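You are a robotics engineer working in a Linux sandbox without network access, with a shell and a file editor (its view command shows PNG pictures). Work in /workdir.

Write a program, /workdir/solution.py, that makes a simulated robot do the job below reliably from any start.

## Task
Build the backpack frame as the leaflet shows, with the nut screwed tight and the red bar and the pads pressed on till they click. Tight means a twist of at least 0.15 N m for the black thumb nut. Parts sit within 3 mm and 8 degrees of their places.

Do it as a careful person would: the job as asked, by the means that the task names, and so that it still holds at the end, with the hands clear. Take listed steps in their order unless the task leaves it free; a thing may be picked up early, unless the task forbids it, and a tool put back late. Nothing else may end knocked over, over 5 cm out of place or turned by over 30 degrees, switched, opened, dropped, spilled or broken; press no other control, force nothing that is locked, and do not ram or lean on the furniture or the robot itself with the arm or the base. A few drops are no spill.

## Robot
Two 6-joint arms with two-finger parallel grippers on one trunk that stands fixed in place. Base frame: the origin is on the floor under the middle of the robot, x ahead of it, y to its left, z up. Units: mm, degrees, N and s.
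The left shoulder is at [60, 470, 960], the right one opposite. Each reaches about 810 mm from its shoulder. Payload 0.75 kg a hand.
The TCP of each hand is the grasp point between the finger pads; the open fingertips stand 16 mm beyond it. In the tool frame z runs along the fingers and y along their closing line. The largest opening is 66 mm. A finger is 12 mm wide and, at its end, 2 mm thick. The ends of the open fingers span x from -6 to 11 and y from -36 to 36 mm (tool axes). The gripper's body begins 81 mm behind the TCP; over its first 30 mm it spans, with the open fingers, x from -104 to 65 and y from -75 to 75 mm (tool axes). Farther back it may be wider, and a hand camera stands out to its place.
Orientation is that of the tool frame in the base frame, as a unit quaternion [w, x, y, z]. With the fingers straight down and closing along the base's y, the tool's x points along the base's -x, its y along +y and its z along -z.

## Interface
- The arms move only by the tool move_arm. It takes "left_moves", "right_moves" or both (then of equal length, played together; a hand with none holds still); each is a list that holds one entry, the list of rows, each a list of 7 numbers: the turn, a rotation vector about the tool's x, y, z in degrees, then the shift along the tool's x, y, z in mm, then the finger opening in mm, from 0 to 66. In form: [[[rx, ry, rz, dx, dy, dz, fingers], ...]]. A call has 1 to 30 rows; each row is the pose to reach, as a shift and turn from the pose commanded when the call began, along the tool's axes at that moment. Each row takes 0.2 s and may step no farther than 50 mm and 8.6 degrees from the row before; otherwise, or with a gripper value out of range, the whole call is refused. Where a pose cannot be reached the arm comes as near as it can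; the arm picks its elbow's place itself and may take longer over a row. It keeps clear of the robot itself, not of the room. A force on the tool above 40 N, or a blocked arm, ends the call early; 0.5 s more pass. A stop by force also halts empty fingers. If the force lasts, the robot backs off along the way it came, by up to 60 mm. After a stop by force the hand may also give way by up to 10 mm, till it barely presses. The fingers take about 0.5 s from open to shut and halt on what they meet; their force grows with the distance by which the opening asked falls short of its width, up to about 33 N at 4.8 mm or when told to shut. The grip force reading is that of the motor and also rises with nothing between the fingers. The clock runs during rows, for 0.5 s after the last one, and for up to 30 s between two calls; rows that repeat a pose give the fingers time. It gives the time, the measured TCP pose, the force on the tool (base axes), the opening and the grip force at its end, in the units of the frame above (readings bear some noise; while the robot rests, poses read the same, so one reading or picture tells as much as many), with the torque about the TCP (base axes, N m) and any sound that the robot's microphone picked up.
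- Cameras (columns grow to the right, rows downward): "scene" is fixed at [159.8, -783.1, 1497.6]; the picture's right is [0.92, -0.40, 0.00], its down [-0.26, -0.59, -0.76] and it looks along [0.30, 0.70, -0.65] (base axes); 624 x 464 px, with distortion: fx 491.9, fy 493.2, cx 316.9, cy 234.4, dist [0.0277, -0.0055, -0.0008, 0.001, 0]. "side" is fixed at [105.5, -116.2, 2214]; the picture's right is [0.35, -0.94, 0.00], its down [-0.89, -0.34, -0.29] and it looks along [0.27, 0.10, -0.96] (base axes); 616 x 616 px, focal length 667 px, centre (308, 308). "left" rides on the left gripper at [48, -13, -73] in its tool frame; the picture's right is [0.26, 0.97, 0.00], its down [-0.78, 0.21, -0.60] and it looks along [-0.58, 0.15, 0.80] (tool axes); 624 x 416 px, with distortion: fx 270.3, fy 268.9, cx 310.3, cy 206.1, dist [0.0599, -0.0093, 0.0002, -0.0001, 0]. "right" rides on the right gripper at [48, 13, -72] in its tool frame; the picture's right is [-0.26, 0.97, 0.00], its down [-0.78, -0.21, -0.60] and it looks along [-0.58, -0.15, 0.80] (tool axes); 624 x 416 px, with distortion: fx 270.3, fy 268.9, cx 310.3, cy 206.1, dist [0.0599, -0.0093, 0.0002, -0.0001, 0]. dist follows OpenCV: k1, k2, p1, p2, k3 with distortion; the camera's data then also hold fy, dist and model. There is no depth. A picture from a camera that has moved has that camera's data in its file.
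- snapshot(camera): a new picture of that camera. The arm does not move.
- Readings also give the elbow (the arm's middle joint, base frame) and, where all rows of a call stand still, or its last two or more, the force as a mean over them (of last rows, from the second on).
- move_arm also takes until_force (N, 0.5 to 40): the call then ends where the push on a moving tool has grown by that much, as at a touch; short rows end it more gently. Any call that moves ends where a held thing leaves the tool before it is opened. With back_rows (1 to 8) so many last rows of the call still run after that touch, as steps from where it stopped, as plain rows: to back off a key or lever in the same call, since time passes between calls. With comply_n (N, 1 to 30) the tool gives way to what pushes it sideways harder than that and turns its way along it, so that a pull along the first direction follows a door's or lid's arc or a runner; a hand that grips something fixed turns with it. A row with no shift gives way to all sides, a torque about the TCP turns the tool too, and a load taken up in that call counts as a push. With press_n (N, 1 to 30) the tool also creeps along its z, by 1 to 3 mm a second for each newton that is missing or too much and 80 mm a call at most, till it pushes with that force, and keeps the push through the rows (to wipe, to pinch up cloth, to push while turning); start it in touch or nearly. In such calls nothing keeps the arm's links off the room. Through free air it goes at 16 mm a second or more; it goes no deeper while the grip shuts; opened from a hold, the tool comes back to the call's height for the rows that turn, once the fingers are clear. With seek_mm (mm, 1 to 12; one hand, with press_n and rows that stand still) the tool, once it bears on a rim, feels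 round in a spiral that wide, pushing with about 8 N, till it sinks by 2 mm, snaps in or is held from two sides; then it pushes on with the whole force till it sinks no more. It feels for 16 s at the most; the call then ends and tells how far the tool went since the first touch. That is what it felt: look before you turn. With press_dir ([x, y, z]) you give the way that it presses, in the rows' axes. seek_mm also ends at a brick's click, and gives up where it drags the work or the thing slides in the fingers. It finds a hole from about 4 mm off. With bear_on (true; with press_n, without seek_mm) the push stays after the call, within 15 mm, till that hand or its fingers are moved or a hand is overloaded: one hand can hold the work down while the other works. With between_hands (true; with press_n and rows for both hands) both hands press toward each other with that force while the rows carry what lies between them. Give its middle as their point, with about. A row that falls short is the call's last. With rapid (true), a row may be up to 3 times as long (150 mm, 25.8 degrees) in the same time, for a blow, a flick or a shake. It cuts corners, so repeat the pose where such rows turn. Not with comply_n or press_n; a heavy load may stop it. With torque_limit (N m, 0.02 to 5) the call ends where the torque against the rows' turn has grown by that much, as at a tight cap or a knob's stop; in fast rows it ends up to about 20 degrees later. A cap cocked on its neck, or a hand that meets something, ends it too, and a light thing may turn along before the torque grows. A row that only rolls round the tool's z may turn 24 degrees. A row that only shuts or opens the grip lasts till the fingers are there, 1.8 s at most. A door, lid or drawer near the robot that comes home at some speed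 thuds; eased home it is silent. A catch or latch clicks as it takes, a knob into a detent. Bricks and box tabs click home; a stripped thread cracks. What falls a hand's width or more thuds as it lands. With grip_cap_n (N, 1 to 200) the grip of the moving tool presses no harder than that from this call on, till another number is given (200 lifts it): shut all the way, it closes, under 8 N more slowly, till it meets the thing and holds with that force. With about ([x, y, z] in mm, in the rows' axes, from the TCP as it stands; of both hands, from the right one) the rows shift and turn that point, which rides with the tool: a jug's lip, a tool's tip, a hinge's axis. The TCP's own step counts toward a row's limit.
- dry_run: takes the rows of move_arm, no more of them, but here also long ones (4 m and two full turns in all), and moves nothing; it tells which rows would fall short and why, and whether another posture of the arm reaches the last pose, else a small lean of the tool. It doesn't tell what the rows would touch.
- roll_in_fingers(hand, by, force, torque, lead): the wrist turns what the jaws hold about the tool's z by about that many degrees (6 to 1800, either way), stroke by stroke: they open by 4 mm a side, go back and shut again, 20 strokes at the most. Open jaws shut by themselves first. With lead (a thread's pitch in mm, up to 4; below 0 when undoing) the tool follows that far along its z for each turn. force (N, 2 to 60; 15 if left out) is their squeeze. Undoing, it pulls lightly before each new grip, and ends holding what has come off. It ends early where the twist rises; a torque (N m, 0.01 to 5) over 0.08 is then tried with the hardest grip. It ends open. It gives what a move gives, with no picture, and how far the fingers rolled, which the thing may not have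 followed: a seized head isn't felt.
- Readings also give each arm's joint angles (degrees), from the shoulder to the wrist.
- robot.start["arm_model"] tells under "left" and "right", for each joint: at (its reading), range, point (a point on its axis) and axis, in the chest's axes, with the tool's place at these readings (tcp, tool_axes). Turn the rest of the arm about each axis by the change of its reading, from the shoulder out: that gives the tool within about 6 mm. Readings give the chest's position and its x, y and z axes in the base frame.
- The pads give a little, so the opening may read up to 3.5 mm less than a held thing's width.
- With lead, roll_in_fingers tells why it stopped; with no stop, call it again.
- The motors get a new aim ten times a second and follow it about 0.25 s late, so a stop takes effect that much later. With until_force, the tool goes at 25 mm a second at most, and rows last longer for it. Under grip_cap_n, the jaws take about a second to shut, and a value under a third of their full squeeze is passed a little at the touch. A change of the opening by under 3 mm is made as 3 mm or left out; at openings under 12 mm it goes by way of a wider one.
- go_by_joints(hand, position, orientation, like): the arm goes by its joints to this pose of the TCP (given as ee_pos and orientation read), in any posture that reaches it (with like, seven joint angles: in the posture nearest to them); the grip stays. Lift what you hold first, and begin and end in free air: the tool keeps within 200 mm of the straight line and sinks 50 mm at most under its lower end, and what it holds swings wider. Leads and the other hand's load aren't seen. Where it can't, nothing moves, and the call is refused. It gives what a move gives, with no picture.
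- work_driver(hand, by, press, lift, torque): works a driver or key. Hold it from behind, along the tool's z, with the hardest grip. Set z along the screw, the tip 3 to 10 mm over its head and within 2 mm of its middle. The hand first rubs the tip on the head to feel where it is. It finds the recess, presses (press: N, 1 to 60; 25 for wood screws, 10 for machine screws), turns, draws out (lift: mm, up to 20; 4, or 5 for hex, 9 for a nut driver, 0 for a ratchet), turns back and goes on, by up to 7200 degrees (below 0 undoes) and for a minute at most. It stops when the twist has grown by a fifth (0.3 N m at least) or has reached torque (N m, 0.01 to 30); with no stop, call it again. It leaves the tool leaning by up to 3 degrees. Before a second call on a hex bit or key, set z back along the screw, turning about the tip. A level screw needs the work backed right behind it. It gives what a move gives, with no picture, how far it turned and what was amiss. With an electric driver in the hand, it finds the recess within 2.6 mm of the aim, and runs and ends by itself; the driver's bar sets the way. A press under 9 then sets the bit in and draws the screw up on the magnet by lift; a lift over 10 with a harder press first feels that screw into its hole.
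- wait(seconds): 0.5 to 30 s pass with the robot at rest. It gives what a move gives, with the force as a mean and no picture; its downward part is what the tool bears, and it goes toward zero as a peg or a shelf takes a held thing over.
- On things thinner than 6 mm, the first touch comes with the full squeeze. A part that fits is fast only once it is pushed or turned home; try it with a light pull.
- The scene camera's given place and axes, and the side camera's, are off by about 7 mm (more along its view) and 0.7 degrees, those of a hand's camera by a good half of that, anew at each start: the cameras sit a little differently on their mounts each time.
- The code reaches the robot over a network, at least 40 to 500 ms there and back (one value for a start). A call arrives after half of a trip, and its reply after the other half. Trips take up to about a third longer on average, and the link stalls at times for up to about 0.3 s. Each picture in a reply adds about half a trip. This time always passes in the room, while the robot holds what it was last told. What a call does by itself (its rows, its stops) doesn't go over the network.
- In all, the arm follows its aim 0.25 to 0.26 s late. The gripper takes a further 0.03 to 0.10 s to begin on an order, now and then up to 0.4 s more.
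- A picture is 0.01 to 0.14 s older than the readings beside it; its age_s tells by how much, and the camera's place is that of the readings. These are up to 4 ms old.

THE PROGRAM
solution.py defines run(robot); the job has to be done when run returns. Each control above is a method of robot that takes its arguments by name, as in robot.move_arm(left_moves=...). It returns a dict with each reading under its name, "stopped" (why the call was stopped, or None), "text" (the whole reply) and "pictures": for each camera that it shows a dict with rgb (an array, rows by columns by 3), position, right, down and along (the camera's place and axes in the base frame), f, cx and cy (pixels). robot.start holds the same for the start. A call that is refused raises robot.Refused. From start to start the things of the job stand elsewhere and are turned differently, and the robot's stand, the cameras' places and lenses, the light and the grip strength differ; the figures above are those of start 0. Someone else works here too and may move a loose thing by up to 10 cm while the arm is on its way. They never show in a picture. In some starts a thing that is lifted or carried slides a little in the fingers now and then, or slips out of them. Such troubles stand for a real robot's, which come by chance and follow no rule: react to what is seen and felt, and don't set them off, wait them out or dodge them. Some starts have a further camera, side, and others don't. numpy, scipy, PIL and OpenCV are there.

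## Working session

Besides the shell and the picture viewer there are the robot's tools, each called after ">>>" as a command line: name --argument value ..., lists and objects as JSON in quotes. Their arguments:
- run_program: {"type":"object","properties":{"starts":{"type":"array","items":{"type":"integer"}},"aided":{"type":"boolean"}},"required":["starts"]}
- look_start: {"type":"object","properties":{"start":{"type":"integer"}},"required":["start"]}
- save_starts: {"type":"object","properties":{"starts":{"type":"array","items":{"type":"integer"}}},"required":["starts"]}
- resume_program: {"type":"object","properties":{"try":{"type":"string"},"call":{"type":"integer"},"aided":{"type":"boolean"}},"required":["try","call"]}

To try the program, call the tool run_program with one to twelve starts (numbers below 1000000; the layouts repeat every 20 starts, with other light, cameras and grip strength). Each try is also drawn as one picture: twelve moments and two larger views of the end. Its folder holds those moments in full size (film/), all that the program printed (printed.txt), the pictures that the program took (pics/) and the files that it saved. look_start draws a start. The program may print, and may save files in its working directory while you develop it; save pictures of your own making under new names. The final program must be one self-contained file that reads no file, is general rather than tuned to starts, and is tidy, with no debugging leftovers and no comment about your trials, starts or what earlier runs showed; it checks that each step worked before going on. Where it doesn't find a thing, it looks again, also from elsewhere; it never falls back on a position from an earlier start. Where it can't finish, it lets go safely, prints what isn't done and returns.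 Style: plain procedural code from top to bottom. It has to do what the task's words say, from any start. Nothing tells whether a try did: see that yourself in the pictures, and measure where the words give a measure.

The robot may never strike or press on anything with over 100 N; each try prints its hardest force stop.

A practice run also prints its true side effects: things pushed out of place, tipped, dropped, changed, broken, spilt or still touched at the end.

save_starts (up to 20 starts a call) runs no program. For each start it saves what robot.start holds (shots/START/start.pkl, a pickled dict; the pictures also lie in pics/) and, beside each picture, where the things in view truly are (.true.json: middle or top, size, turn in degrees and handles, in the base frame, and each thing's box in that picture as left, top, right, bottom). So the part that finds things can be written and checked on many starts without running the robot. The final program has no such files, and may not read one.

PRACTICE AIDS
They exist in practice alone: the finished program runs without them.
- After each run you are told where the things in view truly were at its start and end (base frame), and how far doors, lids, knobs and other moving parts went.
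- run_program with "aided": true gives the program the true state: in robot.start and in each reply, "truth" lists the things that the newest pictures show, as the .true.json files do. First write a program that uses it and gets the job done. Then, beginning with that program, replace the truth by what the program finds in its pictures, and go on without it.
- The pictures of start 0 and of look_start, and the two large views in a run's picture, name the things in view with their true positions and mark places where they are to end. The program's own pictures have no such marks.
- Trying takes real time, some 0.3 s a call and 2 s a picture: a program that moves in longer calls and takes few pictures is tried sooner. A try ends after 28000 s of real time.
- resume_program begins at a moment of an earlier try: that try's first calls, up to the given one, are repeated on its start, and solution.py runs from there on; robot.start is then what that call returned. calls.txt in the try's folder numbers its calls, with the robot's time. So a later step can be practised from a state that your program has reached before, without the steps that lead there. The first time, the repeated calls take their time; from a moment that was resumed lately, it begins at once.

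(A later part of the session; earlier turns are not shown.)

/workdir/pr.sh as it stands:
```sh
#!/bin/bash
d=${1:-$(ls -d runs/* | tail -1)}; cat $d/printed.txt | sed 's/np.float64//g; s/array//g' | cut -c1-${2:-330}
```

>>> resume_program --try "016_start18" --call 250 --aided true

```text
start 18: the program ran to its end; ended at 504 s after 55 calls; force stops 0; side effects: frame hip is still touched; frame nut is still touched; picture: runs/018_start18/film.png
truly, at the start (base frame, mm): frame stay middle [491.0, -273.0, 761.0], turned 106.0 degrees; frame stay middle [507.0, -331.0, 761.0], turned 106.0 degrees; teal hip plate middle [580.0, 450.0, 758.0], turned -90.0 degrees; red top bar middle [585.0, 365.0, 756.0], turned -90.0 degrees; black thumb nut middle [471.0, 309.0, 752.0], turned 166.0 degrees; shoulder pad middle [448.0, 453.0, 757.0], turned -90.0 degrees; shoulder pad middle [385.0, 453.0, 757.0], turned -90.0 degrees; lumbar pad middle [382.0, 297.0, 756.0], turned 171.0 degrees; pad board middle [520.0, 405.0, 748.0], turned -90.0 degrees; backpack frame sheet middle [520.0, 130.0, 755.0], turned -90.0 degrees; stay board middle [499.0, -303.0, 750.0], turned -74.0 degrees
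truly, at the end (base frame, mm): frame stay middle [393.0, 218.0, 749.0], turned 104.0 degrees; frame stay middle [422.0, 97.0, 749.0], turned 104.0 degrees; teal hip plate middle [477.0, 174.0, 759.0], turned -172.0 degrees; red top bar middle [278.0, 126.0, 752.0], turned -166.0 degrees; black thumb nut middle [477.0, 174.0, 770.0], turned 39.0 degrees; shoulder pad middle [448.0, 453.0, 757.0], turned -90.0 degrees; shoulder pad middle [385.0, 453.0, 757.0], turned -90.0 degrees; lumbar pad middle [382.0, 297.0, 756.0], turned 171.0 degrees; backpack frame sheet middle [397.0, 155.0, 755.0], turned -166.0 degrees; pad board middle [520.0, 405.0, 748.0], turned -90.0 degrees; stay board middle [499.0, -303.0, 750.0], turned -74.0 degrees; leaflet middle [821.0, 13.0, 873.0], turned -94.0 degrees; teal cord lock barrel middle [660.0, -595.0, 764.0], turned -90.0 degrees; red cord lock barrel middle [720.0, -595.0, 764.0], turned -90.0 degrees; barrel block middle [720.0, -595.0, 746.0], turned -90.0 degrees
q 0.07541583139784262 F [ 1.90 -1.20  1.20] tcp [-82.28  -1.67  34.57] w 23.8 None 487.1
   turn 185.0 q5 60.74371848535756 tq 0.06465192189993879 F [ 0.20 -2.00  0.60] tcp [-82.22  -1.75  34.47] w 23.8 None 488.2
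   turn 195.0 q5 70.57562834552253 tq 0.10835009213424504 F [ 0.50 -1.00  1.30] tcp [-82.20  -1.74  34.47] w 23.8 None 489.4
   turn 205.0 q5 80.40762577893133 tq 0.12788481044820607 F [ 0.50 -0.90  0.40] tcp [-82.07  -1.77  34.48] w 23.8 None 490.7
   turn 215.0 q5 90.3130910982275 tq 0.1611684708132363 F [ 0.40 -1.10  0.10] tcp [-81.93  -1.79  34.47] w 23.8 None 491.9
   turn 225.0 q5 99.83963363772119 tq 0.23150683836678426 F [ 3.40 -3.30  2.00] tcp [-82.30  -1.42  34.47] w 23.8 None 493.0
   turn 235.0 q5 110.42081704388109 tq 0.14458913910145457 F [ 1.20 -0.80  0.60] tcp [-82.28  -2.00  34.49] w 23.8 None 494.2
   turn 245.0 q5 120.87234476758684 tq 0.16111264348517826 F [ 1.10 -0.10 -0.10] tcp [-82.27  -1.99  34.49] w 23.4 None 495.5
   turn 255.0 q5 130.2967524006663 tq 0.09812502623200482 F [ 0.40 -0.20  0.50] tcp [-82.45  -1.74  34.47] w 23.4 None 496.6
   turn 265.0 q5 140.20811571171524 tq 0.17764863267834266 F [ 0.50 -1.00  0.90] tcp [-82.14  -1.65  34.48] w 23.4 None 497.8
   turn 275.0 q5 150.80275417885994 tq 0.125924597955192 F [-1.20 -0.40  0.50] tcp [-81.98  -1.68  34.47] w 23.4 None 499.0
   turn 285.0 q5 160.69934409378638 tq 0.11094644263454885 F [-0.80  0.60  0.10] tcp [-82.28  -1.98  34.49] w 23.4 None 500.1
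   turn 295.0 q5 170.7595795450679 tq 0.0917692831125165 F [ 0.10 -0.70  0.50] tcp [-82.41  -1.81  34.48] w 23.4 None 501.3
   < 303 move_arm None ['left hand out of reach, approached as far as the arm can: row 3 (row 3: joint 6 at its end (1 is at the shoulder); short by 3.0 mm and 5.0 degrees)']
   turn 305.0 q5 172.79285510229775 tq 0.2546896370252458 F [-3.30  1.80  1.00] tcp [-82.18  -1.59  34.48] w 23.4 None 502.5
   < 304 move_arm None ['left hand out of reach, approached as far as the arm can: row 2 (row 2: joint 6 at its end (1 is at the shoulder); short by 2.0 mm and 6.0 degrees)']
   turn 315.0 q5 172.65369568560035 tq 0.25088581966664036 F [-1.80  2.80  1.70] tcp [-82.06  -1.33  34.57] w 23.4 None 503.5
  sheet (5, np.float64(0.06), array([-0.24,  0.09, -0.03,  0.01,  0.00,  1.21])) [ 428.28  107.11  743.66 -123.50]
  part (27, np.float64(0.84), array([ 0.59, -0.56, -1.14,  0.00, -0.07,  0.01])) rel [-0.22 -0.63  3.88  0.12  0.97 -0.00] [([477.0, 174.0, 770.0], 39.0, 0)] [([397.0, 155.0, 755.0], -166.0, 0)]
```

```bash
cd /workdir && ./pr.sh "" 230
```

```text
   turn 120 q5 119.26194552256239 tq 0.01223319110460311 F [-3.80  2.60  6.40] tcp [-82.55   0.27  43.86] w 24.5 None 393.2
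   turn -115 q5 -114.83709850866965 tq 0.03274759545351243 F [-1.80  1.80  0.90] tcp [-81.73  -0.60  41.67] w 36.4 None 397.7
   turn 115 q5 114.68747108730352 tq 0.016887324590936944 F [ 1.40  0.10  5.20] tcp [-82.20  -0.57  40.56] w 23.4 None 405.6
   turn -115 q5 -114.49713053281083 tq -0.012477222945462146 F [-2.20  0.80  1.40] tcp [-81.78  -0.51  40.37] w 36.4 None 410.3
   turn 115 q5 114.42149985672506 tq 0.06724490020421185 F [-2.60  1.30  3.70] tcp [-82.67  -1.12  39.19] w 24.5 None 423.5
   turn -115 q5 -114.40431601002753 tq -0.02256346458423891 F [-1.40  1.40  1.00] tcp [-82.77  -1.89  38.00] w 36.4 None 428.0
  sheet (73, (0.93), ([ 0.46, -0.33,  0.03, -0.04, -0.01,  0.20])) [ 428.43  107.40  743.62 -123.88]
  part (45, (0.77), ([ 0.31,  0.18, -1.62, -0.02, -0.04, -0.01])) rel [-0.50 -0.50  6.88  0.10  0.99 -0.00] [([477.0, 175.0, 773.0], -60.0, 0)] [([432.0, 107.0, 755.0], -124.0, 0)]
   turn 115 q5 114.62861298473797 tq 0.009638697119309488 F [-3.00  2.90  2.00] tcp [-82.53  -1.39  37.00] w 24.1 None 438.7
   turn -115 q5 -114.23113495469642 tq -0.03203952586564724 F [ 2.00 -2.80  0.30] tcp [-82.20  -1.03  37.09] w 36.0 None 443.4
   turn 115 q5 114.55434549801416 tq 0.05062058352061572 F [-1.60  1.70  2.00] tcp [-83.91  -1.11  35.89] w 23.4 None 455.4
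   turn -115 q5 -114.53158977399278 tq -0.02105964183514261 F [ 0.00  0.20  1.70] tcp [-83.49  -1.06  36.00] w 36.4 None 459.9
   turn 115 q5 114.65955681382218 tq -0.040586392883231764 F [ 2.00  0.30  5.30] tcp [-83.18  -1.47  34.91] w 24.5 None 469.0
   turn -115 q5 -114.80465512309316 tq -0.010030060931888884 F [ 0.20 -0.40  0.60] tcp [-83.99  -1.74  34.99] w 36.4 None 473.7
  sheet (66, (0.86), ([ 0.33, -0.06,  0.16, -0.04,  0.01,  0.39])) [ 428.28  107.11  743.66 -123.50]
  part (40, (0.7), ([ 0.23,  0.27, -2.27, -0.01, -0.01, -0.01])) rel [-0.46 -0.40  4.64  0.07  0.99 -0.00] [([477.0, 176.0, 771.0], -27.0, 0)] [([431.0, 107.0, 755.0], -124.0, 0)]
   < 284 move_arm stopped in row 15 (left hand): the torque grew by the amount asked; the commanded pose is now the measured one ['stopped in row 15 (left hand): the torque grew by the amount asked; the commanded pose is now the m
   turn 115 q5 -7.9215093086646435 tq -0.07234150514765336 F [ 5.40 -2.80  2.50] tcp [-83.24  -0.99  34.36] w 23.8 None 480.1
checkpoint nearly 284
   turn 125.0 q5 0.11714220050021312 tq 0.18143485674420645 F [ 5.20 -4.50  2.70] tcp [-83.11  -1.02  34.37] w 23.8 None 481.2
   turn 135.0 q5 10.373676766059432 tq 0.11322067387583151 F [ 1.40 -0.70  1.80] tcp [-82.93  -1.63  34.67] w 23.8 None 482.4
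   turn 145.0 q5 20.435956478831237 tq 0.09381257156572045 F [ 0.60 -0.80  1.00] tcp [-82.64  -1.68  34.57] w 23.8 None 483.6
   turn 155.0 q5 30.658814134559684 tq 0.1440598549880158 F [ 0.10 -0.10 -0.40] tcp [-82.48  -1.71  34.56] w 23.8 None 484.7
   turn 165.0 q5 41.02052928609524 tq 0.06262096395039202 F [ 0.10 -0.10  0.70] tcp [-82.40  -1.65  34.57] w 23.8 None 485.9
   turn 175.0 q5 50.62430163253294 tq 0.07541583139784262 F [ 1.90 -1.20  1.20] tcp [-82.28  -1.67  34.57] w 23.8 None 487.1
   turn 185.0 q5 60.74371848535756 tq 0.06465192189993879 F [ 0.20 -2.00  0.60] tcp [-82.22  -1.75  34.47] w 23.8 None 488.2
   turn 195.0 q5 70.57562834552253 tq 0.10835009213424504 F [ 0.50 -1.00  1.30] tcp [-82.20  -1.74  34.47] w 23.8 None 489.4
   turn 205.0 q5 80.40762577893133 tq 0.12788481044820607 F [ 0.50 -0.90  0.40] tcp [-82.07  -1.77  34.48] w 23.8 None 490.7
   turn 215.0 q5 90.3130910982275 tq 0.1611684708132363 F [ 0.40 -1.10  0.10] tcp [-81.93  -1.79  34.47] w 23.8 None 491.9
   turn 225.0 q5 99.83963363772119 tq 0.23150683836678426 F [ 3.40 -3.30  2.00] tcp [-82.30  -1.42  34.47] w 23.8 None 493.0
   turn 235.0 q5 110.42081704388109 tq 0.14458913910145457 F [ 1.20 -0.80  0.60] tcp [-82.28  -2.00  34.49] w 23.8 None 494.2
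   turn 245.0 q5 120.87234476758684 tq 0.16111264348517826 F [ 1.10 -0.10 -0.10] tcp [-82.27  -1.99  34.49] w 23.4 None 495.5
   turn 255.0 q5 130.2967524006663 tq 0.09812502623200482 F [ 0.40 -0.20  0.50] tcp [-82.45  -1.74  34.47] w 23.4 None 496.6
   turn 265.0 q5 140.20811571171524 tq 0.17764863267834266 F [ 0.50 -1.00  0.90] tcp [-82.14  -1.65  34.48] w 23.4 None 497.8
   turn 275.0 q5 150.80275417885994 tq 0.125924597955192 F [-1.20 -0.40  0.50] tcp [-81.98  -1.68  34.47] w 23.4 None 499.0
   turn 285.0 q5 160.69934409378638 tq 0.11094644263454885 F [-0.80  0.60  0.10] tcp [-82.28  -1.98  34.49] w 23.4 None 500.1
   turn 295.0 q5 170.7595795450679 tq 0.0917692831125165 F [ 0.10 -0.70  0.50] tcp [-82.41  -1.81  34.48] w 23.4 None 501.3
   < 303 move_arm None ['left hand out of reach, approached as far as the arm can: row 3 (row 3: joint 6 at its end (1 is at the shoulder); short by 3.0 mm and 5.0 degrees)']
   turn 305.0 q5 172.79285510229775 tq 0.2546896370252458 F [-3.30  1.80  1.00] tcp [-82.18  -1.59  34.48] w 23.4 None 502.5
   < 304 move_arm None ['left hand out of reach, approached as far as the arm can: row 2 (row 2: joint 6 at its end (1 is at the shoulder); short by 2.0 mm and 6.0 degrees)']
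   turn 315.0 q5 172.65369568560035 tq 0.25088581966664036 F [-1.80  2.80  1.70] tcp [-82.06  -1.33  34.57] w 23.4 None 503.5
  sheet (5, (0.06), ([-0.24,  0.09, -0.03,  0.01,  0.00,  1.21])) [ 428.28  107.11  743.66 -123.50]
  part (27, (0.84), ([ 0.59, -0.56, -1.14,  0.00, -0.07,  0.01])) rel [-0.22 -0.63  3.88  0.12  0.97 -0.00] [([477.0, 174.0, 770.0], 39.0, 0)] [([397.0, 155.0, 755.0], -166.0, 0)]
```

```bash
cd /workdir && ls && wc -l src/*.py xlib.py exp0.py && cat mk.sh && cat src/10_geometry.py src/20_arms.py
```

```text
M.pkl
__pycache__
ba.py
cal_fing.py
cal_kin.py
cal_sheet.py
dev.py
dev_start.py
exp.py
exp0.py
explore_lib.py
fitparts.py
kin.pkl
kin.py
ll.py
mk.sh
models0.py
montage.py
pics
plan1.py
pr.sh
runs
sheetT.pkl
sheetT2.pkl
shots
solution.py
src
start0
sub.py
t.py
v
vis0.py
x004.pkl
xlib.py
   95 src/10_geometry.py
  219 src/20_arms.py
  109 src/30_shapes.py
  182 src/40_vision.py
   95 src/45_maps.py
  161 src/50_looking.py
  102 src/60_survey.py
  105 xlib.py
   27 exp0.py
 1095 total
#!/bin/bash
# usage: mk.sh [exp.py [state.pkl]]
cat src/*.py > solution.py
if [ -n "$2" ]; then python - "$2" >> solution.py <<'P'
import pickle,sys,zlib,base64
n,s=pickle.load(open(sys.argv[1],'rb')); print('CALL0=%d\nSTATE=%r'%(n,base64.b64encode(zlib.compress(s)))); print('resume at call',n,file=sys.stderr)
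P
fi
if [ -n "$1" ]; then cat dev_start.py $1 >> solution.py; fi
python -m py_compile solution.py
"""Builds the backpack frame: two stays, the red bar, the hip plate, the nut and three pads.

The hand cameras find every part by fitting its outline.  The frame sheet doubles as the
target on which both arms are calibrated, and it is slid to wherever the arm at work reaches it.
Units are mm, degrees and N; poses are 4 x 4 matrices.
"""
import cv2
import numpy as np
from scipy.spatial import ConvexHull
from scipy.spatial.transform import Rotation

UP = np.array([0.0, 0.0, 1.0])
FINGERS_DOWN = np.diag([-1.0, 1.0, -1.0])
HANDS = ("left", "right")


class Trouble(Exception):
    """A step that cannot be finished."""


# ---------------------------------------------------------------- poses

def turn(v):
    return cv2.Rodrigues(np.radians(np.asarray(v, float)))[0]


def turn_of(R):
    return Rotation.from_matrix(R).as_rotvec(degrees=True)


def pose(p=(0, 0, 0), R=None):
    T = np.eye(4)
    T[:3, 3] = p
    if R is not None:
        T[:3, :3] = R
    return T


def flat(x, y, z, yaw):
    return pose((x, y, z), turn((0, 0, yaw)))


def inv(T):
    return pose(-T[:3, :3].T @ T[:3, 3], T[:3, :3].T)


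def apply(T, P):
    return np.asarray(P, float) @ T[:3, :3].T + T[:3, 3]


def twist(x):
    return pose(x[:3], turn(x[3:]))


def untwist(T):
    return np.r_[T[:3, 3], turn_of(T[:3, :3])]


def raised(T, height):
    return pose(height * UP) @ T


def wrap(angle, period=360):
    return (angle + period / 2) % period - period / 2


def heading(v):
    return np.degrees(np.arctan2(v[1], v[0]))


def yaw_of(T):
    return heading(T[:3, 0])


def tilt_of(T):
    return np.degrees(np.arccos(np.clip(T[2, 2], -1, 1)))


def levelled(T):
    return flat(*T[:3, 3], yaw_of(T))


def hand_pose(p, yaw, lean=0.0, toward=None):
    """Fingers down at p, the camera looking toward yaw, the fingers swung out by lean."""
    a = np.radians(yaw if toward is None else toward)
    return pose(p, turn(lean * np.array([np.sin(a), -np.cos(a), 0])) @ turn((0, 0, yaw)) @ FINGERS_DOWN)


def lean_and_yaw(T):
    """A hand's orientation as a level rotation vector after a turn about the vertical."""
    axis = np.cross(-UP, T[:3, 2])
    size = np.linalg.norm(axis)
    lean = axis / max(size, 1e-9) * np.degrees(np.arctan2(size, -T[2, 2]))
    return lean, heading((turn(-lean) @ T[:3, :3] @ FINGERS_DOWN)[:, 0])


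# ---------------------------------------------------------------- the arms' model

UPPER_ARM, FOREARM, HAND_LENGTH = 305.9, 300.0, 200.0
SHOULDER_END = 80.3      # the upper arm's farthest swing from the vertical
ARM = {}                 # per hand: what was commanded, what is read, the camera's mount, the load
WORLD = {}               # the calibration and where the things are

# The calibration vector holds, for each arm, the joints' offsets and sag, the shift and tilt of
# its foot and the error of its camera's mount; then the sheet's x, y, z and yaw.
ARM_SPREAD = np.r_[1.5, 1, 1, 2.5, 2, 2.5, 0, .05, .12, .5, .5, 0, 4, 3, 2, .3, .4, 0, .3, .3, .3, .25, .25, .2]
SHEET_AT = slice(48, 52)


def arm_slice(hand):
    return slice(0, 24) if hand == "left" else slice(24, 48)


def links(hand, q):
    """Points and axes of the six joints, and the tool's pose, for the joint angles q."""
    shoulder = ARM[hand]["shoulder"]
    waist = turn((0, 0, q[0]))
    elbow = shoulder + UPPER_ARM * (waist @ turn((0, q[1], 0)))[:, 2]
    forearm = waist @ turn((0, q[1] + q[2], 0))
    wrist = elbow + FOREARM * forearm[:, 2]
    rolled = forearm @ turn((0, 0, q[3]))
    R = rolled @ turn((0, q[4], 0)) @ turn((0, 0, q[5]))
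    points = np.array([shoulder, shoulder, elbow, wrist, wrist, wrist])
    axes = np.array([UP, waist[:, 1], waist[:, 1], forearm[:, 2], rolled[:, 1], R[:, 2]])
    return points, axes, pose(wrist + HAND_LENGTH * R[:, 2], R)


def forward(hand, q):
    return links(hand, q)[2]


def joints(hand, T):
    """Joint angles for a tool pose; out of reach, those of the stretched arm."""
    w = T[:3, 3] - HAND_LENGTH * T[:3, 2] - ARM[hand]["shoulder"]
    c = np.clip((w @ w - UPPER_ARM ** 2 - FOREARM ** 2) / (2 * UPPER_ARM * FOREARM), -1, 1)
    bend = np.degrees(np.arccos(c))
    swing = heading((w[2], np.hypot(w[0], w[1]))) - heading((UPPER_ARM + FOREARM * c, FOREARM * np.sqrt(1 - c * c)))
    M = (turn((0, 0, heading(w))) @ turn((0, swing + bend, 0))).T @ T[:3, :3]
    return np.array([heading(w), swing, bend, heading(M[:, 2]), np.degrees(np.arccos(np.clip(M[2, 2], -1, 1))),
                     heading((-M[2, 0], M[2, 1]))])


def weight_torques(hand, q):
    points, axes, T = links(hand, q)
    masses = (((points[1] + points[2]) / 2, 0.8), ((points[2] + points[3]) / 2, 0.8), (apply(T, (-5, 0, -130)), 0.9))
    moments = np.array([[(c[1] * m, -c[0] * m, m) for c, m in masses[first:]] + [(0, 0, 0)] * first
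                        for first in (0, 0, 1, 2, 2, 2)]).sum(1)
    about = moments[:, :2] - moments[:, 2:] * np.c_[points[:, 1], -points[:, 0]]
    return -0.00981 * (about * axes[:, :2]).sum(1)


def true_pose(hand, q, calibration=None):
    """Where the tool truly is when its joints read q."""
    c = (WORLD["x"] if calibration is None else calibration)[arm_slice(hand)]
    foot = pose(ARM[hand]["shoulder"])
    return foot @ twist(c[12:18]) @ inv(foot) @ forward(hand, q + c[:6] + c[6:12] * weight_torques(hand, q))


def joints_for(hand, T):
    """What the joints read when the tool truly is at T."""
    c = WORLD["x"][arm_slice(hand)]
    foot = pose(ARM[hand]["shoulder"])
    q = joints(hand, foot @ inv(twist(c[12:18])) @ inv(foot) @ T) - c[:6]
    q -= c[6:12] * weight_torques(hand, q)
    q[5] = wrap(q[5])
    return q


def mount(hand, calibration=None):
    c = (WORLD["x"] if calibration is None else calibration)[arm_slice(hand)]
    return twist(c[18:]) @ ARM[hand]["mount"]


def tool(hand):
    return true_pose(hand, ARM[hand]["read"])


def sheet_pose(calibration=None):
    return flat(*(WORLD["x"] if calibration is None else calibration)[SHEET_AT])


def slack(hand, T):
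    """Degrees that the tightest joint has to spare at T; below zero the pose is not to be used."""
    q = joints_for(hand, T)
    return min(SHOULDER_END - 2 - q[1], (q[2] - 14) / 2, (150 - q[2]) / 2, (q[4] - 15) / 2, (120 - q[4]) / 2,
               (168 - abs(q[5])) / 2, (80 - abs(q[3])) / 2)


# ---------------------------------------------------------------- moving

def quaternion_pose(p, q):
    return pose(p, Rotation.from_quat([q[1], q[2], q[3], q[0]]).as_matrix())


def note(reply):
    """Keeps a reply's readings."""
    for hand in HANDS:
        arm = ARM[hand]
        arm["read"] = joints(hand, quaternion_pose(reply[hand + "_ee_pos"], reply[hand + "_orientation"]))
        arm["width"] = reply[hand + "_gripper_width"]
        arm["force"] = np.array(reply[hand + "_force"])
    return reply


def trail(hand, q, way):
    """How far joints that came from the direction way (+1 or -1) rest from their command."""
    load = weight_torques(hand, q)
    sag = np.array([0, 0.14, 0.13, 0.6, 0, 0]) * load
    return sag - way * np.array([0.14, 0.03 + 0.1 * abs(load[1]), 0.42, 0.18, 0.25, 0.2])


def send(robot, hand, commands, opening=None, rest=0, **options):
    """Runs the arm through joint commands; returns the last reply."""
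    arm = ARM[hand]
    if opening is not None:
        arm["opening"] = float(opening)
    commands = list(commands) + [commands[-1]] * rest
    for first in range(0, len(commands), 30):
        part = commands[first:first + 30]
        start = inv(forward(hand, arm["command"]))
        steps = [untwist(start @ forward(hand, q)) for q in part]
        rows = [[*map(float, s[3:]), *map(float, s[:3]), arm["opening"]] for s in steps]
        reply = note(robot.move_arm(**{hand + "_moves": [rows]}, **options))
        arm["command"] = part[-1]
        if reply["stopped"] or "out of reach" in reply["text"]:
            arm["lost"] = True
            break
    return reply


def anchor(robot, hand):
    """Gives the arm an absolute command where it stands, so that its command is known again."""
    arm = ARM[hand]
    q = within_limits(arm["read"] - trail(hand, arm["read"], np.zeros(6)))
    T = forward(hand, q)
    x, y, z, w = Rotation.from_matrix(T[:3, :3]).as_quat()
    note(robot.go_by_joints(hand=hand, position=T[:3, 3].tolist(), orientation=[w, x, y, z]))
    arm.update(command=q, way=np.zeros(6), lost=False)


def within_limits(q):
    return np.clip(q, (-170, -80, 7, -170, 3, -173), (170, SHOULDER_END, 165, 170, 124, 173))


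def path(hand, goal, step):
    """Joint angles on the way to the true pose goal: the wrist goes straight, the yaw the way the joint allows."""
    start, q0, q1 = tool(hand), ARM[hand]["read"], joints_for(hand, goal)
    (lean0, yaw0), (lean1, yaw1) = lean_and_yaw(start), lean_and_yaw(goal)
    expected = (q1[0] - q0[0]) - (q1[5] - q0[5])
    spin = expected + wrap(yaw1 - yaw0 - expected)
    wrist0, wrist1 = (T[:3, 3] - HAND_LENGTH * T[:3, 2] for T in (start, goal))
    span = max(np.linalg.norm(goal[:3, 3] - start[:3, 3]), np.linalg.norm(wrist1 - wrist0))
    count = int(max(span / step, (abs(spin) + np.linalg.norm(lean1 - lean0)) / min(6, step / 2))) + 1
    out = []
    for t in np.arange(1, count + 1) / count:
        R = turn(lean0 + t * (lean1 - lean0)) @ turn((0, 0, yaw0 + t * spin)) @ FINGERS_DOWN
        p = wrist0 + t * (wrist1 - wrist0) + HAND_LENGTH * R[:, 2]
        p[2] = start[2, 3] + t * (goal[2, 3] - start[2, 3])
        out.append(joints_for(hand, pose(p, R)))
    return out


def move(robot, hand, goal, step=25.0, opening=None):
    """One stroke to the true pose goal, with each joint's sag and friction allowed for."""
    arm = ARM[hand]
    if arm["lost"]:
        anchor(robot, hand)
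    begin, way = arm["read"], arm["way"]
    extra = (begin - arm["command"] - trail(hand, begin, way)) * np.abs(way)
    extreme, commands = begin, []
    for q in path(hand, goal, step):
        going = np.abs(q - extreme) > 0.06
        way = np.where(going, np.sign(q - extreme), way)
        extreme = np.where(going, q, extreme)
        kept = np.clip(extra, -0.8, 0.8) * np.clip(1.2 - np.abs(q - begin) / 12, 0, 1) * (way == arm["way"])
        commands.append(within_limits(q - trail(hand, q, way) - kept))
    arm["way"] = way
    return send(robot, hand, commands, opening, rest=1)


def miss_of(hand, goal, point=(0, 0, 0), onward=-UP):
    """How far a point of the tool is from where it should be, across and along onward, and the turn in degrees."""
    now = tool(hand)
    d = apply(now, point) - apply(goal, point)
    return np.linalg.norm(np.cross(d, onward)), d @ onward, np.linalg.norm(turn_of(now[:3, :3] @ goal[:3, :3].T))


def settle(robot, hand, goal, onward=-UP, side=0.7, along=1.0, angle=0.7, point=(0, 0, 0), strokes=7):
    """Runs up to a near goal again and again, every joint from the side it will go on from, till it is met."""
    arm = ARM[hand]
    if arm["lost"]:
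        anchor(robot, hand)
    q, back = joints_for(hand, goal), joints_for(hand, pose(-7 * onward) @ goal)
    way = np.where(q >= back, 1.0, -1.0)
    back -= way * np.array([0.2, 0.2, 0.3, 0.4, 0.4, 0.4])
    behind = trail(hand, q, way)
    for stroke in range(strokes):
        run_up = [back - trail(hand, q, -way)] * 2 + list(np.linspace(back, q, 4) - behind)
        send(robot, hand, [within_limits(c) for c in run_up], rest=1)
        arm["way"] = way
        off = miss_of(hand, goal, point, onward)
        if arm["lost"] or off[0] < side and abs(off[1]) < along and off[2] < angle:
            return not arm["lost"]
        behind += (arm["read"] - q) * (0.8 if stroke == 0 else 0.35)
    return False


def set_fingers(robot, hand, opening, **options):
    arm = ARM[hand]
    if arm["lost"]:
        anchor(robot, hand)
    send(robot, hand, [arm["command"]], opening, rest=1, **options)
    return arm["width"]
```

```bash
cd /workdir && cat xlib.py exp0.py dev_start.py
```

```text
TIP=15.7
def part_named(name,k=0): return [p for p in WORLD['parts'] if p['name']==name][k]
def tru(robot,key): return [(t["centre"],t.get("yaw"),t.get("tilt")) for t in (robot.truth or []) if key in t["name"] and "barrel" not in t["name"] and (key!="bar" or "top" in t["name"])]
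def brief(f): return None if not f else (round(f['met']),round(f['share'],2),f['x'])
def grip_pose(part,yaw,tips,x=2.5):
    T=place_of(part); c=apply(T,(0,0,part['size'][2]/2)); a=np.radians(yaw)
    return hand_pose(c+(x*np.cos(a),x*np.sin(a),-part['size'][2]/2+tips+TIP),yaw)
def shift(robot,hand,goal,step=10,opening=None,rest=1,**o):
    arm=ARM[hand]; arm['command']=arm['read']; r=send(robot,hand,path(hand,goal,step),opening,rest,**o); arm['lost']=True; return r
def pick(robot,hand,part,tips=3,yaw=None,x=2.5,**o):
    def yw():
        if yaw is not None: return yaw
        y=yaw_of(place_of(part)); b=bearing(hand,place_of(part)[:3,3]); return b+wrap(y-b,180)
    for i in range(2):
        G=grip_pose(part,yw(),tips,x); travel(robot,hand,raised(G,part['size'][2]+18),opening=66)
        v=look(robot,hand); part['spread']=part['spread']+spread_of(2,2,1.5,1,1,1.5 if part['name']!='nut' else 0); f=fit_part(v,part,3); adopt_part(part,f)
        print('  look',part['name'],brief(f),part['pose'][:3,3],yaw_of(part['pose']),tilt_of(part['pose']))
        if f and np.linalg.norm(f['x'][:3])<2.5: break
    G=grip_pose(part,yw(),tips,x)
    print('  settle',settle(robot,hand,raised(G,8),side=1,along=1.5,angle=1)); move(robot,hand,G,4); print('  miss',miss_of(hand,G))
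    w=set_fingers(robot,hand,0,**o); print('  width',w)
    X=inv(tool(hand))@part['pose']; print('  before',untwist(X@pose((0,0,0),FINGERS_DOWN)))
    part.update(state='held',hand=hand,pose=X,spread=spread_of(1.5,1.5,1.5,3,3,3) if part['name']!='nut' else spread_of(1.5,1.5,1.5,8,8,1e-3),G=G)
    move(robot,hand,raised(G,50),10)
    v=look(robot,hand); f=fit_part(v,part,3); adopt_part(part,f); print('  in hand',brief(f),part['pose'][:3,3],part['pose'][:3,2],'w',ARM[hand]['width'])
def put_back(robot,hand,part):
    G=part['G']; travel(robot,hand,raised(G,10),clear=850); move(robot,hand,raised(G,1),4); set_fingers(robot,hand,66)
    part.update(state='loose',pose=place_of(part)); move(robot,hand,raised(G,50),10)
def tsheet(robot): return tru(robot,'frame sheet')
def drag(robot,goals,lift=1.5,hand='left',handle=None,opening=45):
    H=hand_pose((-125,-62,TIP+4),0) if handle is None else handle
    travel(robot,hand,raised(sheet_pose()@H,45),opening=66); v=look(robot,hand); doubt_sheet(1,0.5); f=fit_sheet(v); print('  sheet',brief(f),adopt_sheet(f),WORLD['x'][SHEET_AT],tsheet(robot))
    G=sheet_pose()@H; ARM[hand]['opening']=opening
    settle(robot,hand,raised(G,16),side=1,along=1.5,angle=1); move(robot,hand,G,4); print('  miss',miss_of(hand,G)); print('  width',set_fingers(robot,hand,0))
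    X=inv(tool(hand))@sheet_pose()
    for g in goals:
        r=move(robot,hand,raised(g@H,lift),8); print('  miss',miss_of(hand,raised(g@H,lift)),ARM[hand]['force'],ARM[hand]['width'])
    S=tool(hand)@X; set_fingers(robot,hand,opening); move(robot,hand,raised(tool(hand),45),10,66)
    WORLD['x'][[48,49,51]]=S[0,3],S[1,3],yaw_of(S); print('  expect',WORLD['x'][SHEET_AT]); doubt_sheet(8,5)
    v=look(robot,hand); f=fit_sheet(v); print('  sheet',brief(f),see_sheet(v),WORLD['x'][SHEET_AT],tsheet(robot))
def rel(part):
    X=inv(sheet_pose())@place_of(part); return 'tip',apply(X,(125,0,5)),'rear',apply(X,(-125,0,5))
def pick_stay(robot,part,lean=15,back=25,depth=3.5):
    hand='right'
    if abs(wrap(yaw_of(part['pose'])-bearing(hand,part['pose'][:3,3])))>90: part['pose']=part['pose']@flat(0,0,0,180)
    v=look_at(robot,hand,apply(part['pose'],(-105,0,5)),150,yaw_of(part['pose'])); part['spread']=spread_of(3,3,3,1e-3,1,1); f=fit_part(v,part,3); adopt_part(part,f)
    print('  look',brief(f),part['pose'][:3,3],yaw_of(part['pose']),tilt_of(part['pose']),tru(robot,'frame stay'))
    v=look_at(robot,hand,apply(part['pose'],(-90,0,5)),150,yaw_of(part['pose'])+70); f=fit_part(v,part,3); adopt_part(part,f)
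    print('  look',brief(f),part['pose'][:3,3],yaw_of(part['pose']),tilt_of(part['pose']))
    a=np.radians(lean); G=levelled(part['pose'])@hand_pose((0,0,0),0,lean)
    G[:3,3]=apply(part['pose'],(-125+back,0,5))-depth*UP-G[:3,:3]@(8.3,0,TIP)
    travel(robot,hand,raised(G,25),opening=36)
    print('  settle',settle(robot,hand,raised(G,4),side=1,along=.7,angle=.7)); move(robot,hand,G,2); print('  miss',miss_of(hand,G))
    print('  width',set_fingers(robot,hand,0),miss_of(hand,G))
    X=inv(tool(hand))@part['pose']; X[1,3]=0
    part.update(state='held',hand=hand,pose=X,spread=spread_of(2,2,2,1e-3,.7,1))
    move(robot,hand,raised(G,55),8)
def stay_goal(part,tip,v,high=0,pitch=0):
    """tool pose that puts the tip at u=tip"""
    S=sheet_pose()@flat(tip,v,high,180)@twist(np.array([0,0,0,0,pitch,0]))@pose((-125,0,0))
    return S@inv(part['pose'])
def eye(robot,part,u=None,v=0,d=150):
    if u is not None: 
        T=vantage('left',apply(sheet_pose(),(u,v,0)),d,yaw_of(sheet_pose())); travel(robot,'left',T,opening=66)
    w=look(robot,'left'); doubt_sheet(2,1); f=fit_sheet(w); adopt_sheet(f); print('  sheet',brief(f),WORLD['x'][SHEET_AT])
    print('  before',*rel(part)); f=fit_part(w,part,3); adopt_part(part,f); print('  stay',brief(f)); print('  after ',*rel(part))
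def press(robot,hand,n,rows=5,**o):
    now=tool(hand); d=(inv(forward(hand,ARM[hand]['read']))@forward(hand,joints_for(hand,raised(now,-10))))[:3,3]
    ARM[hand]['command']=ARM[hand]['read']; t=ARM[hand].get('t')
    r=send(robot,hand,[ARM[hand]['read']]*rows,press_n=n,press_dir=(d/np.linalg.norm(d)).tolist(),**o); ARM[hand]['lost']=True
    print('  press',n,o,'t',r['t'],'F',ARM[hand]['force'],'w',ARM[hand]['width'],{k:r[k] for k in r if not k.startswith(('left','right','chest','pictures','text','truth'))}); return r
def where(part,seat): return untwist(inv(sheet_pose()@seat)@place_of(part))
def both(robot,part,seat,hand='left'):
    w=look(robot,hand); doubt_sheet(.5,.3); f=fit_sheet(w); adopt_sheet(f); print('  sheet',brief(f),WORLD['x'][SHEET_AT])
    if part['state']=='held': part['spread']=part['spread']+spread_of(.5,.5,.5,1,1,.5 if part['name']!='nut' else 0)
    f=fit_part(w,part,3); adopt_part(part,f); print('  part',brief(f),'rel',where(part,seat),tru(robot,part['name'].split()[0]),tsheet(robot))
def hover(robot,part,seat,high,hand='left'):
    g=lambda h: raised(sheet_pose()@seat,h)@inv(part['pose'])
    print('  slack',slack(hand,g(0))); travel(robot,hand,g(high+8),clear=815); both(robot,part,seat)
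    print('  settle',settle(robot,hand,g(high),point=part['pose'][:3,3],side=.5),where(part,seat))
    return g
def torques(hand,q,F,M=np.zeros(3)):
    P,A,T=links(hand,q); return (np.cross(A,T[:3,3]-P)@F)/1000+A@M
def go_on(robot,hand,start,goal,n=4,extra=np.zeros(6),**o):
    q0,q1=joints_for(hand,start),joints_for(hand,goal); c=ARM[hand]['command']
    return send(robot,hand,[c+t*(q1-q0+extra) for t in np.arange(1,n+1)/n],rest=1,**o)
def tell(hand,r,tag=''):
    a=ARM[hand]; print('  ',tag,'err',a['command']-a['read'],'tau',-torques(hand,a['read'],a['force'],np.array(r[hand+'_wrist_torque'])),'F',a['force'],r.get('heard'))
GIVE=np.array([.145,.145,.14,.6,.6,.6])
def push(robot,hand,n,hold=3,back=True):
    c=ARM[hand]['command']; d=GIVE*torques(hand,ARM[hand]['read'],-n*UP)
    r=send(robot,hand,[c+t*d for t in [.33,.67]+[1]*hold]); tell(hand,r,'push %g'%n)
    if back: send(robot,hand,[c+d/2,c,c])
    return r
def relocate(robot,part,xy,z,yaw=None,hand='left'):
    G=tool(hand); P=place_of(part); low=min(apply(P,pc['V'])[:,2].min() for pc in part['shape'])
    D=flat(xy[0],xy[1],P[2,3]+z+1.5-low,0)@flat(0,0,0,0 if yaw is None else yaw-yaw_of(P))@pose(-P[:3,3]); G=D@G
    travel(robot,hand,raised(G,10),clear=815); move(robot,hand,G,3); set_fingers(robot,hand,min(66,part['size'][1]+20))
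    P=place_of(part); part.update(state='loose',pose=flat(P[0,3],P[1,3],z,yaw_of(P)),spread=spread_of(4,4,.5,.3,.3,5 if part['name']!='nut' else 1e-3)); move(robot,hand,raised(G,40),10)
def release(robot,part,seat,hand='left'):
    set_fingers(robot,hand,min(66,part['size'][1]+10)); part.update(state='fitted',pose=inv(sheet_pose())@place_of(part),spread=spread_of(1.5,1.5,1.5,1.5,1.5,2 if part['name']!='nut' else 1e-3))
    move(robot,hand,raised(tool(hand),25),8); move(robot,hand,raised(tool(hand),20),8,66); doubt_sheet(3,2); both(robot,part,seat)
def roll(robot,h='left',**k):
    r=note(robot.roll_in_fingers(hand=h,**k)); ARM[h]['lost']=True; ARM[h]['opening']=ARM[h]['width']
    print('  roll',k,'t',r['t'],'tcp',apply(inv(sheet_pose())@tool(h),(0,0,0)),'q5',ARM[h]['read'][5],'w',ARM[h]['width'],'F',ARM[h]['force'],r[h+'_wrist_torque'],{k:r[k] for k in r if not k.startswith(('left','right','chest','pictures','text','truth'))}); return r
def main(robot):
    restore(robot); note(robot.start); h='left'; A=ARM[h]
    p=part_named('nut'); seat=flat(-82,0,18,yaw_of(inv(sheet_pose())@place_of(p)))
    p.update(state='fitted',pose=inv(sheet_pose())@place_of(p)); E=np.eye(6)[5]
    def tq(r): return -np.array(r['left_wrist_torque'])@forward(h,A['read'])[:3,2]
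    def turn_to(q5,step=8,dz=0,n=0,**o):
        c=A['command']; d=joints_for(h,raised(tool(h),dz))-joints_for(h,tool(h)); d[5]=q5-c[5]; k=int(abs(d[5])/step)+1
        F=GIVE*torques(h,A['read'],-n*UP)
        r=send(robot,h,[c+F+d*t for t in np.arange(1,k+1)/k],**o)
        print('   turn',q5,'q5',A['read'][5],'tq',tq(r),'F',A['force'],'tcp',apply(inv(sheet_pose())@tool(h),(0,0,0)),'w',A['width'],r.get('heard'),r['t'])
        if n and not A['lost']: send(robot,h,[c+d])
        return r
    c=A['command']; send(robot,h,[c-GIVE*torques(h,A['read'],-3*UP)])
    turn_to(120,dz=-.3,n=4)
    for i in range(12):
        set_fingers(robot,h,36); turn_to(-115,step=23)
        if i%3==2 or i>6:
            p['spread']=spread_of(.3,.3,3,.3,.3,1e-3); doubt_sheet(1,1); both(robot,p,seat)
        set_fingers(robot,h,0)
        if where(p,seat)[2]<1.5: break
        turn_to(115,dz=-.8,n=4,torque_limit=0.12)
        if A['lost']: break
    check(robot,'nearly')
    for i in range(20):
        r=turn_to(A['command'][5]+10,step=4,n=0)
        if tq(r)>0.45: break
    doubt_sheet(2,3); both(robot,p,seat)
import pickle, time, base64, zlib, traceback
np.set_printoptions(suppress=True,linewidth=170,precision=2,floatmode='fixed',sign=' ')
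class Rec:
    def __init__(s,robot): s.r=robot; s.start=robot.start; s.Refused=robot.Refused; s.log=[]; s.n=globals().get('CALL0',0); s.truth=None
    def __getattr__(s,name):
        def f(**k):
            rep=getattr(s.r,name)(**k); s.n+=1
            if rep.get('truth') and name=='snapshot': s.truth=rep['truth']
            s.log.append((s.n,name,k,dict(rep),state(False) if name=='snapshot' else None))
            if name!='snapshot':
                x=[l for l in rep['text'].split('\n') if not l.startswith(('left_','right_','chest','t:','left joints','right joints')) and l.strip()]
                if x or rep.get('stopped'): print('   <',s.n,name,rep.get('stopped'),x)
            return rep
        return f
def state(full=True):
    W={k:v for k,v in WORLD.items() if k!='views'}
    return pickle.dumps((W if full else {k:W[k] for k in('x','P','parts') if k in W},ARM))
def check(robot,name):
    pickle.dump((robot.n,state()),open(f'state_{name}.pkl','wb')); print('checkpoint',name,robot.n)
def restore(robot):
    W,A=pickle.loads(zlib.decompress(base64.b64decode(STATE))); WORLD.update(W); ARM.update(A); WORLD['views']=[]
    for p in WORLD['parts']: p.update(KINDS[p['name']])
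def run(robot):
    robot=Rec(robot)
    try: main(robot)
    except Exception: print(traceback.format_exc())
    finally: pickle.dump(robot.log,open('log.pkl','wb'))
```

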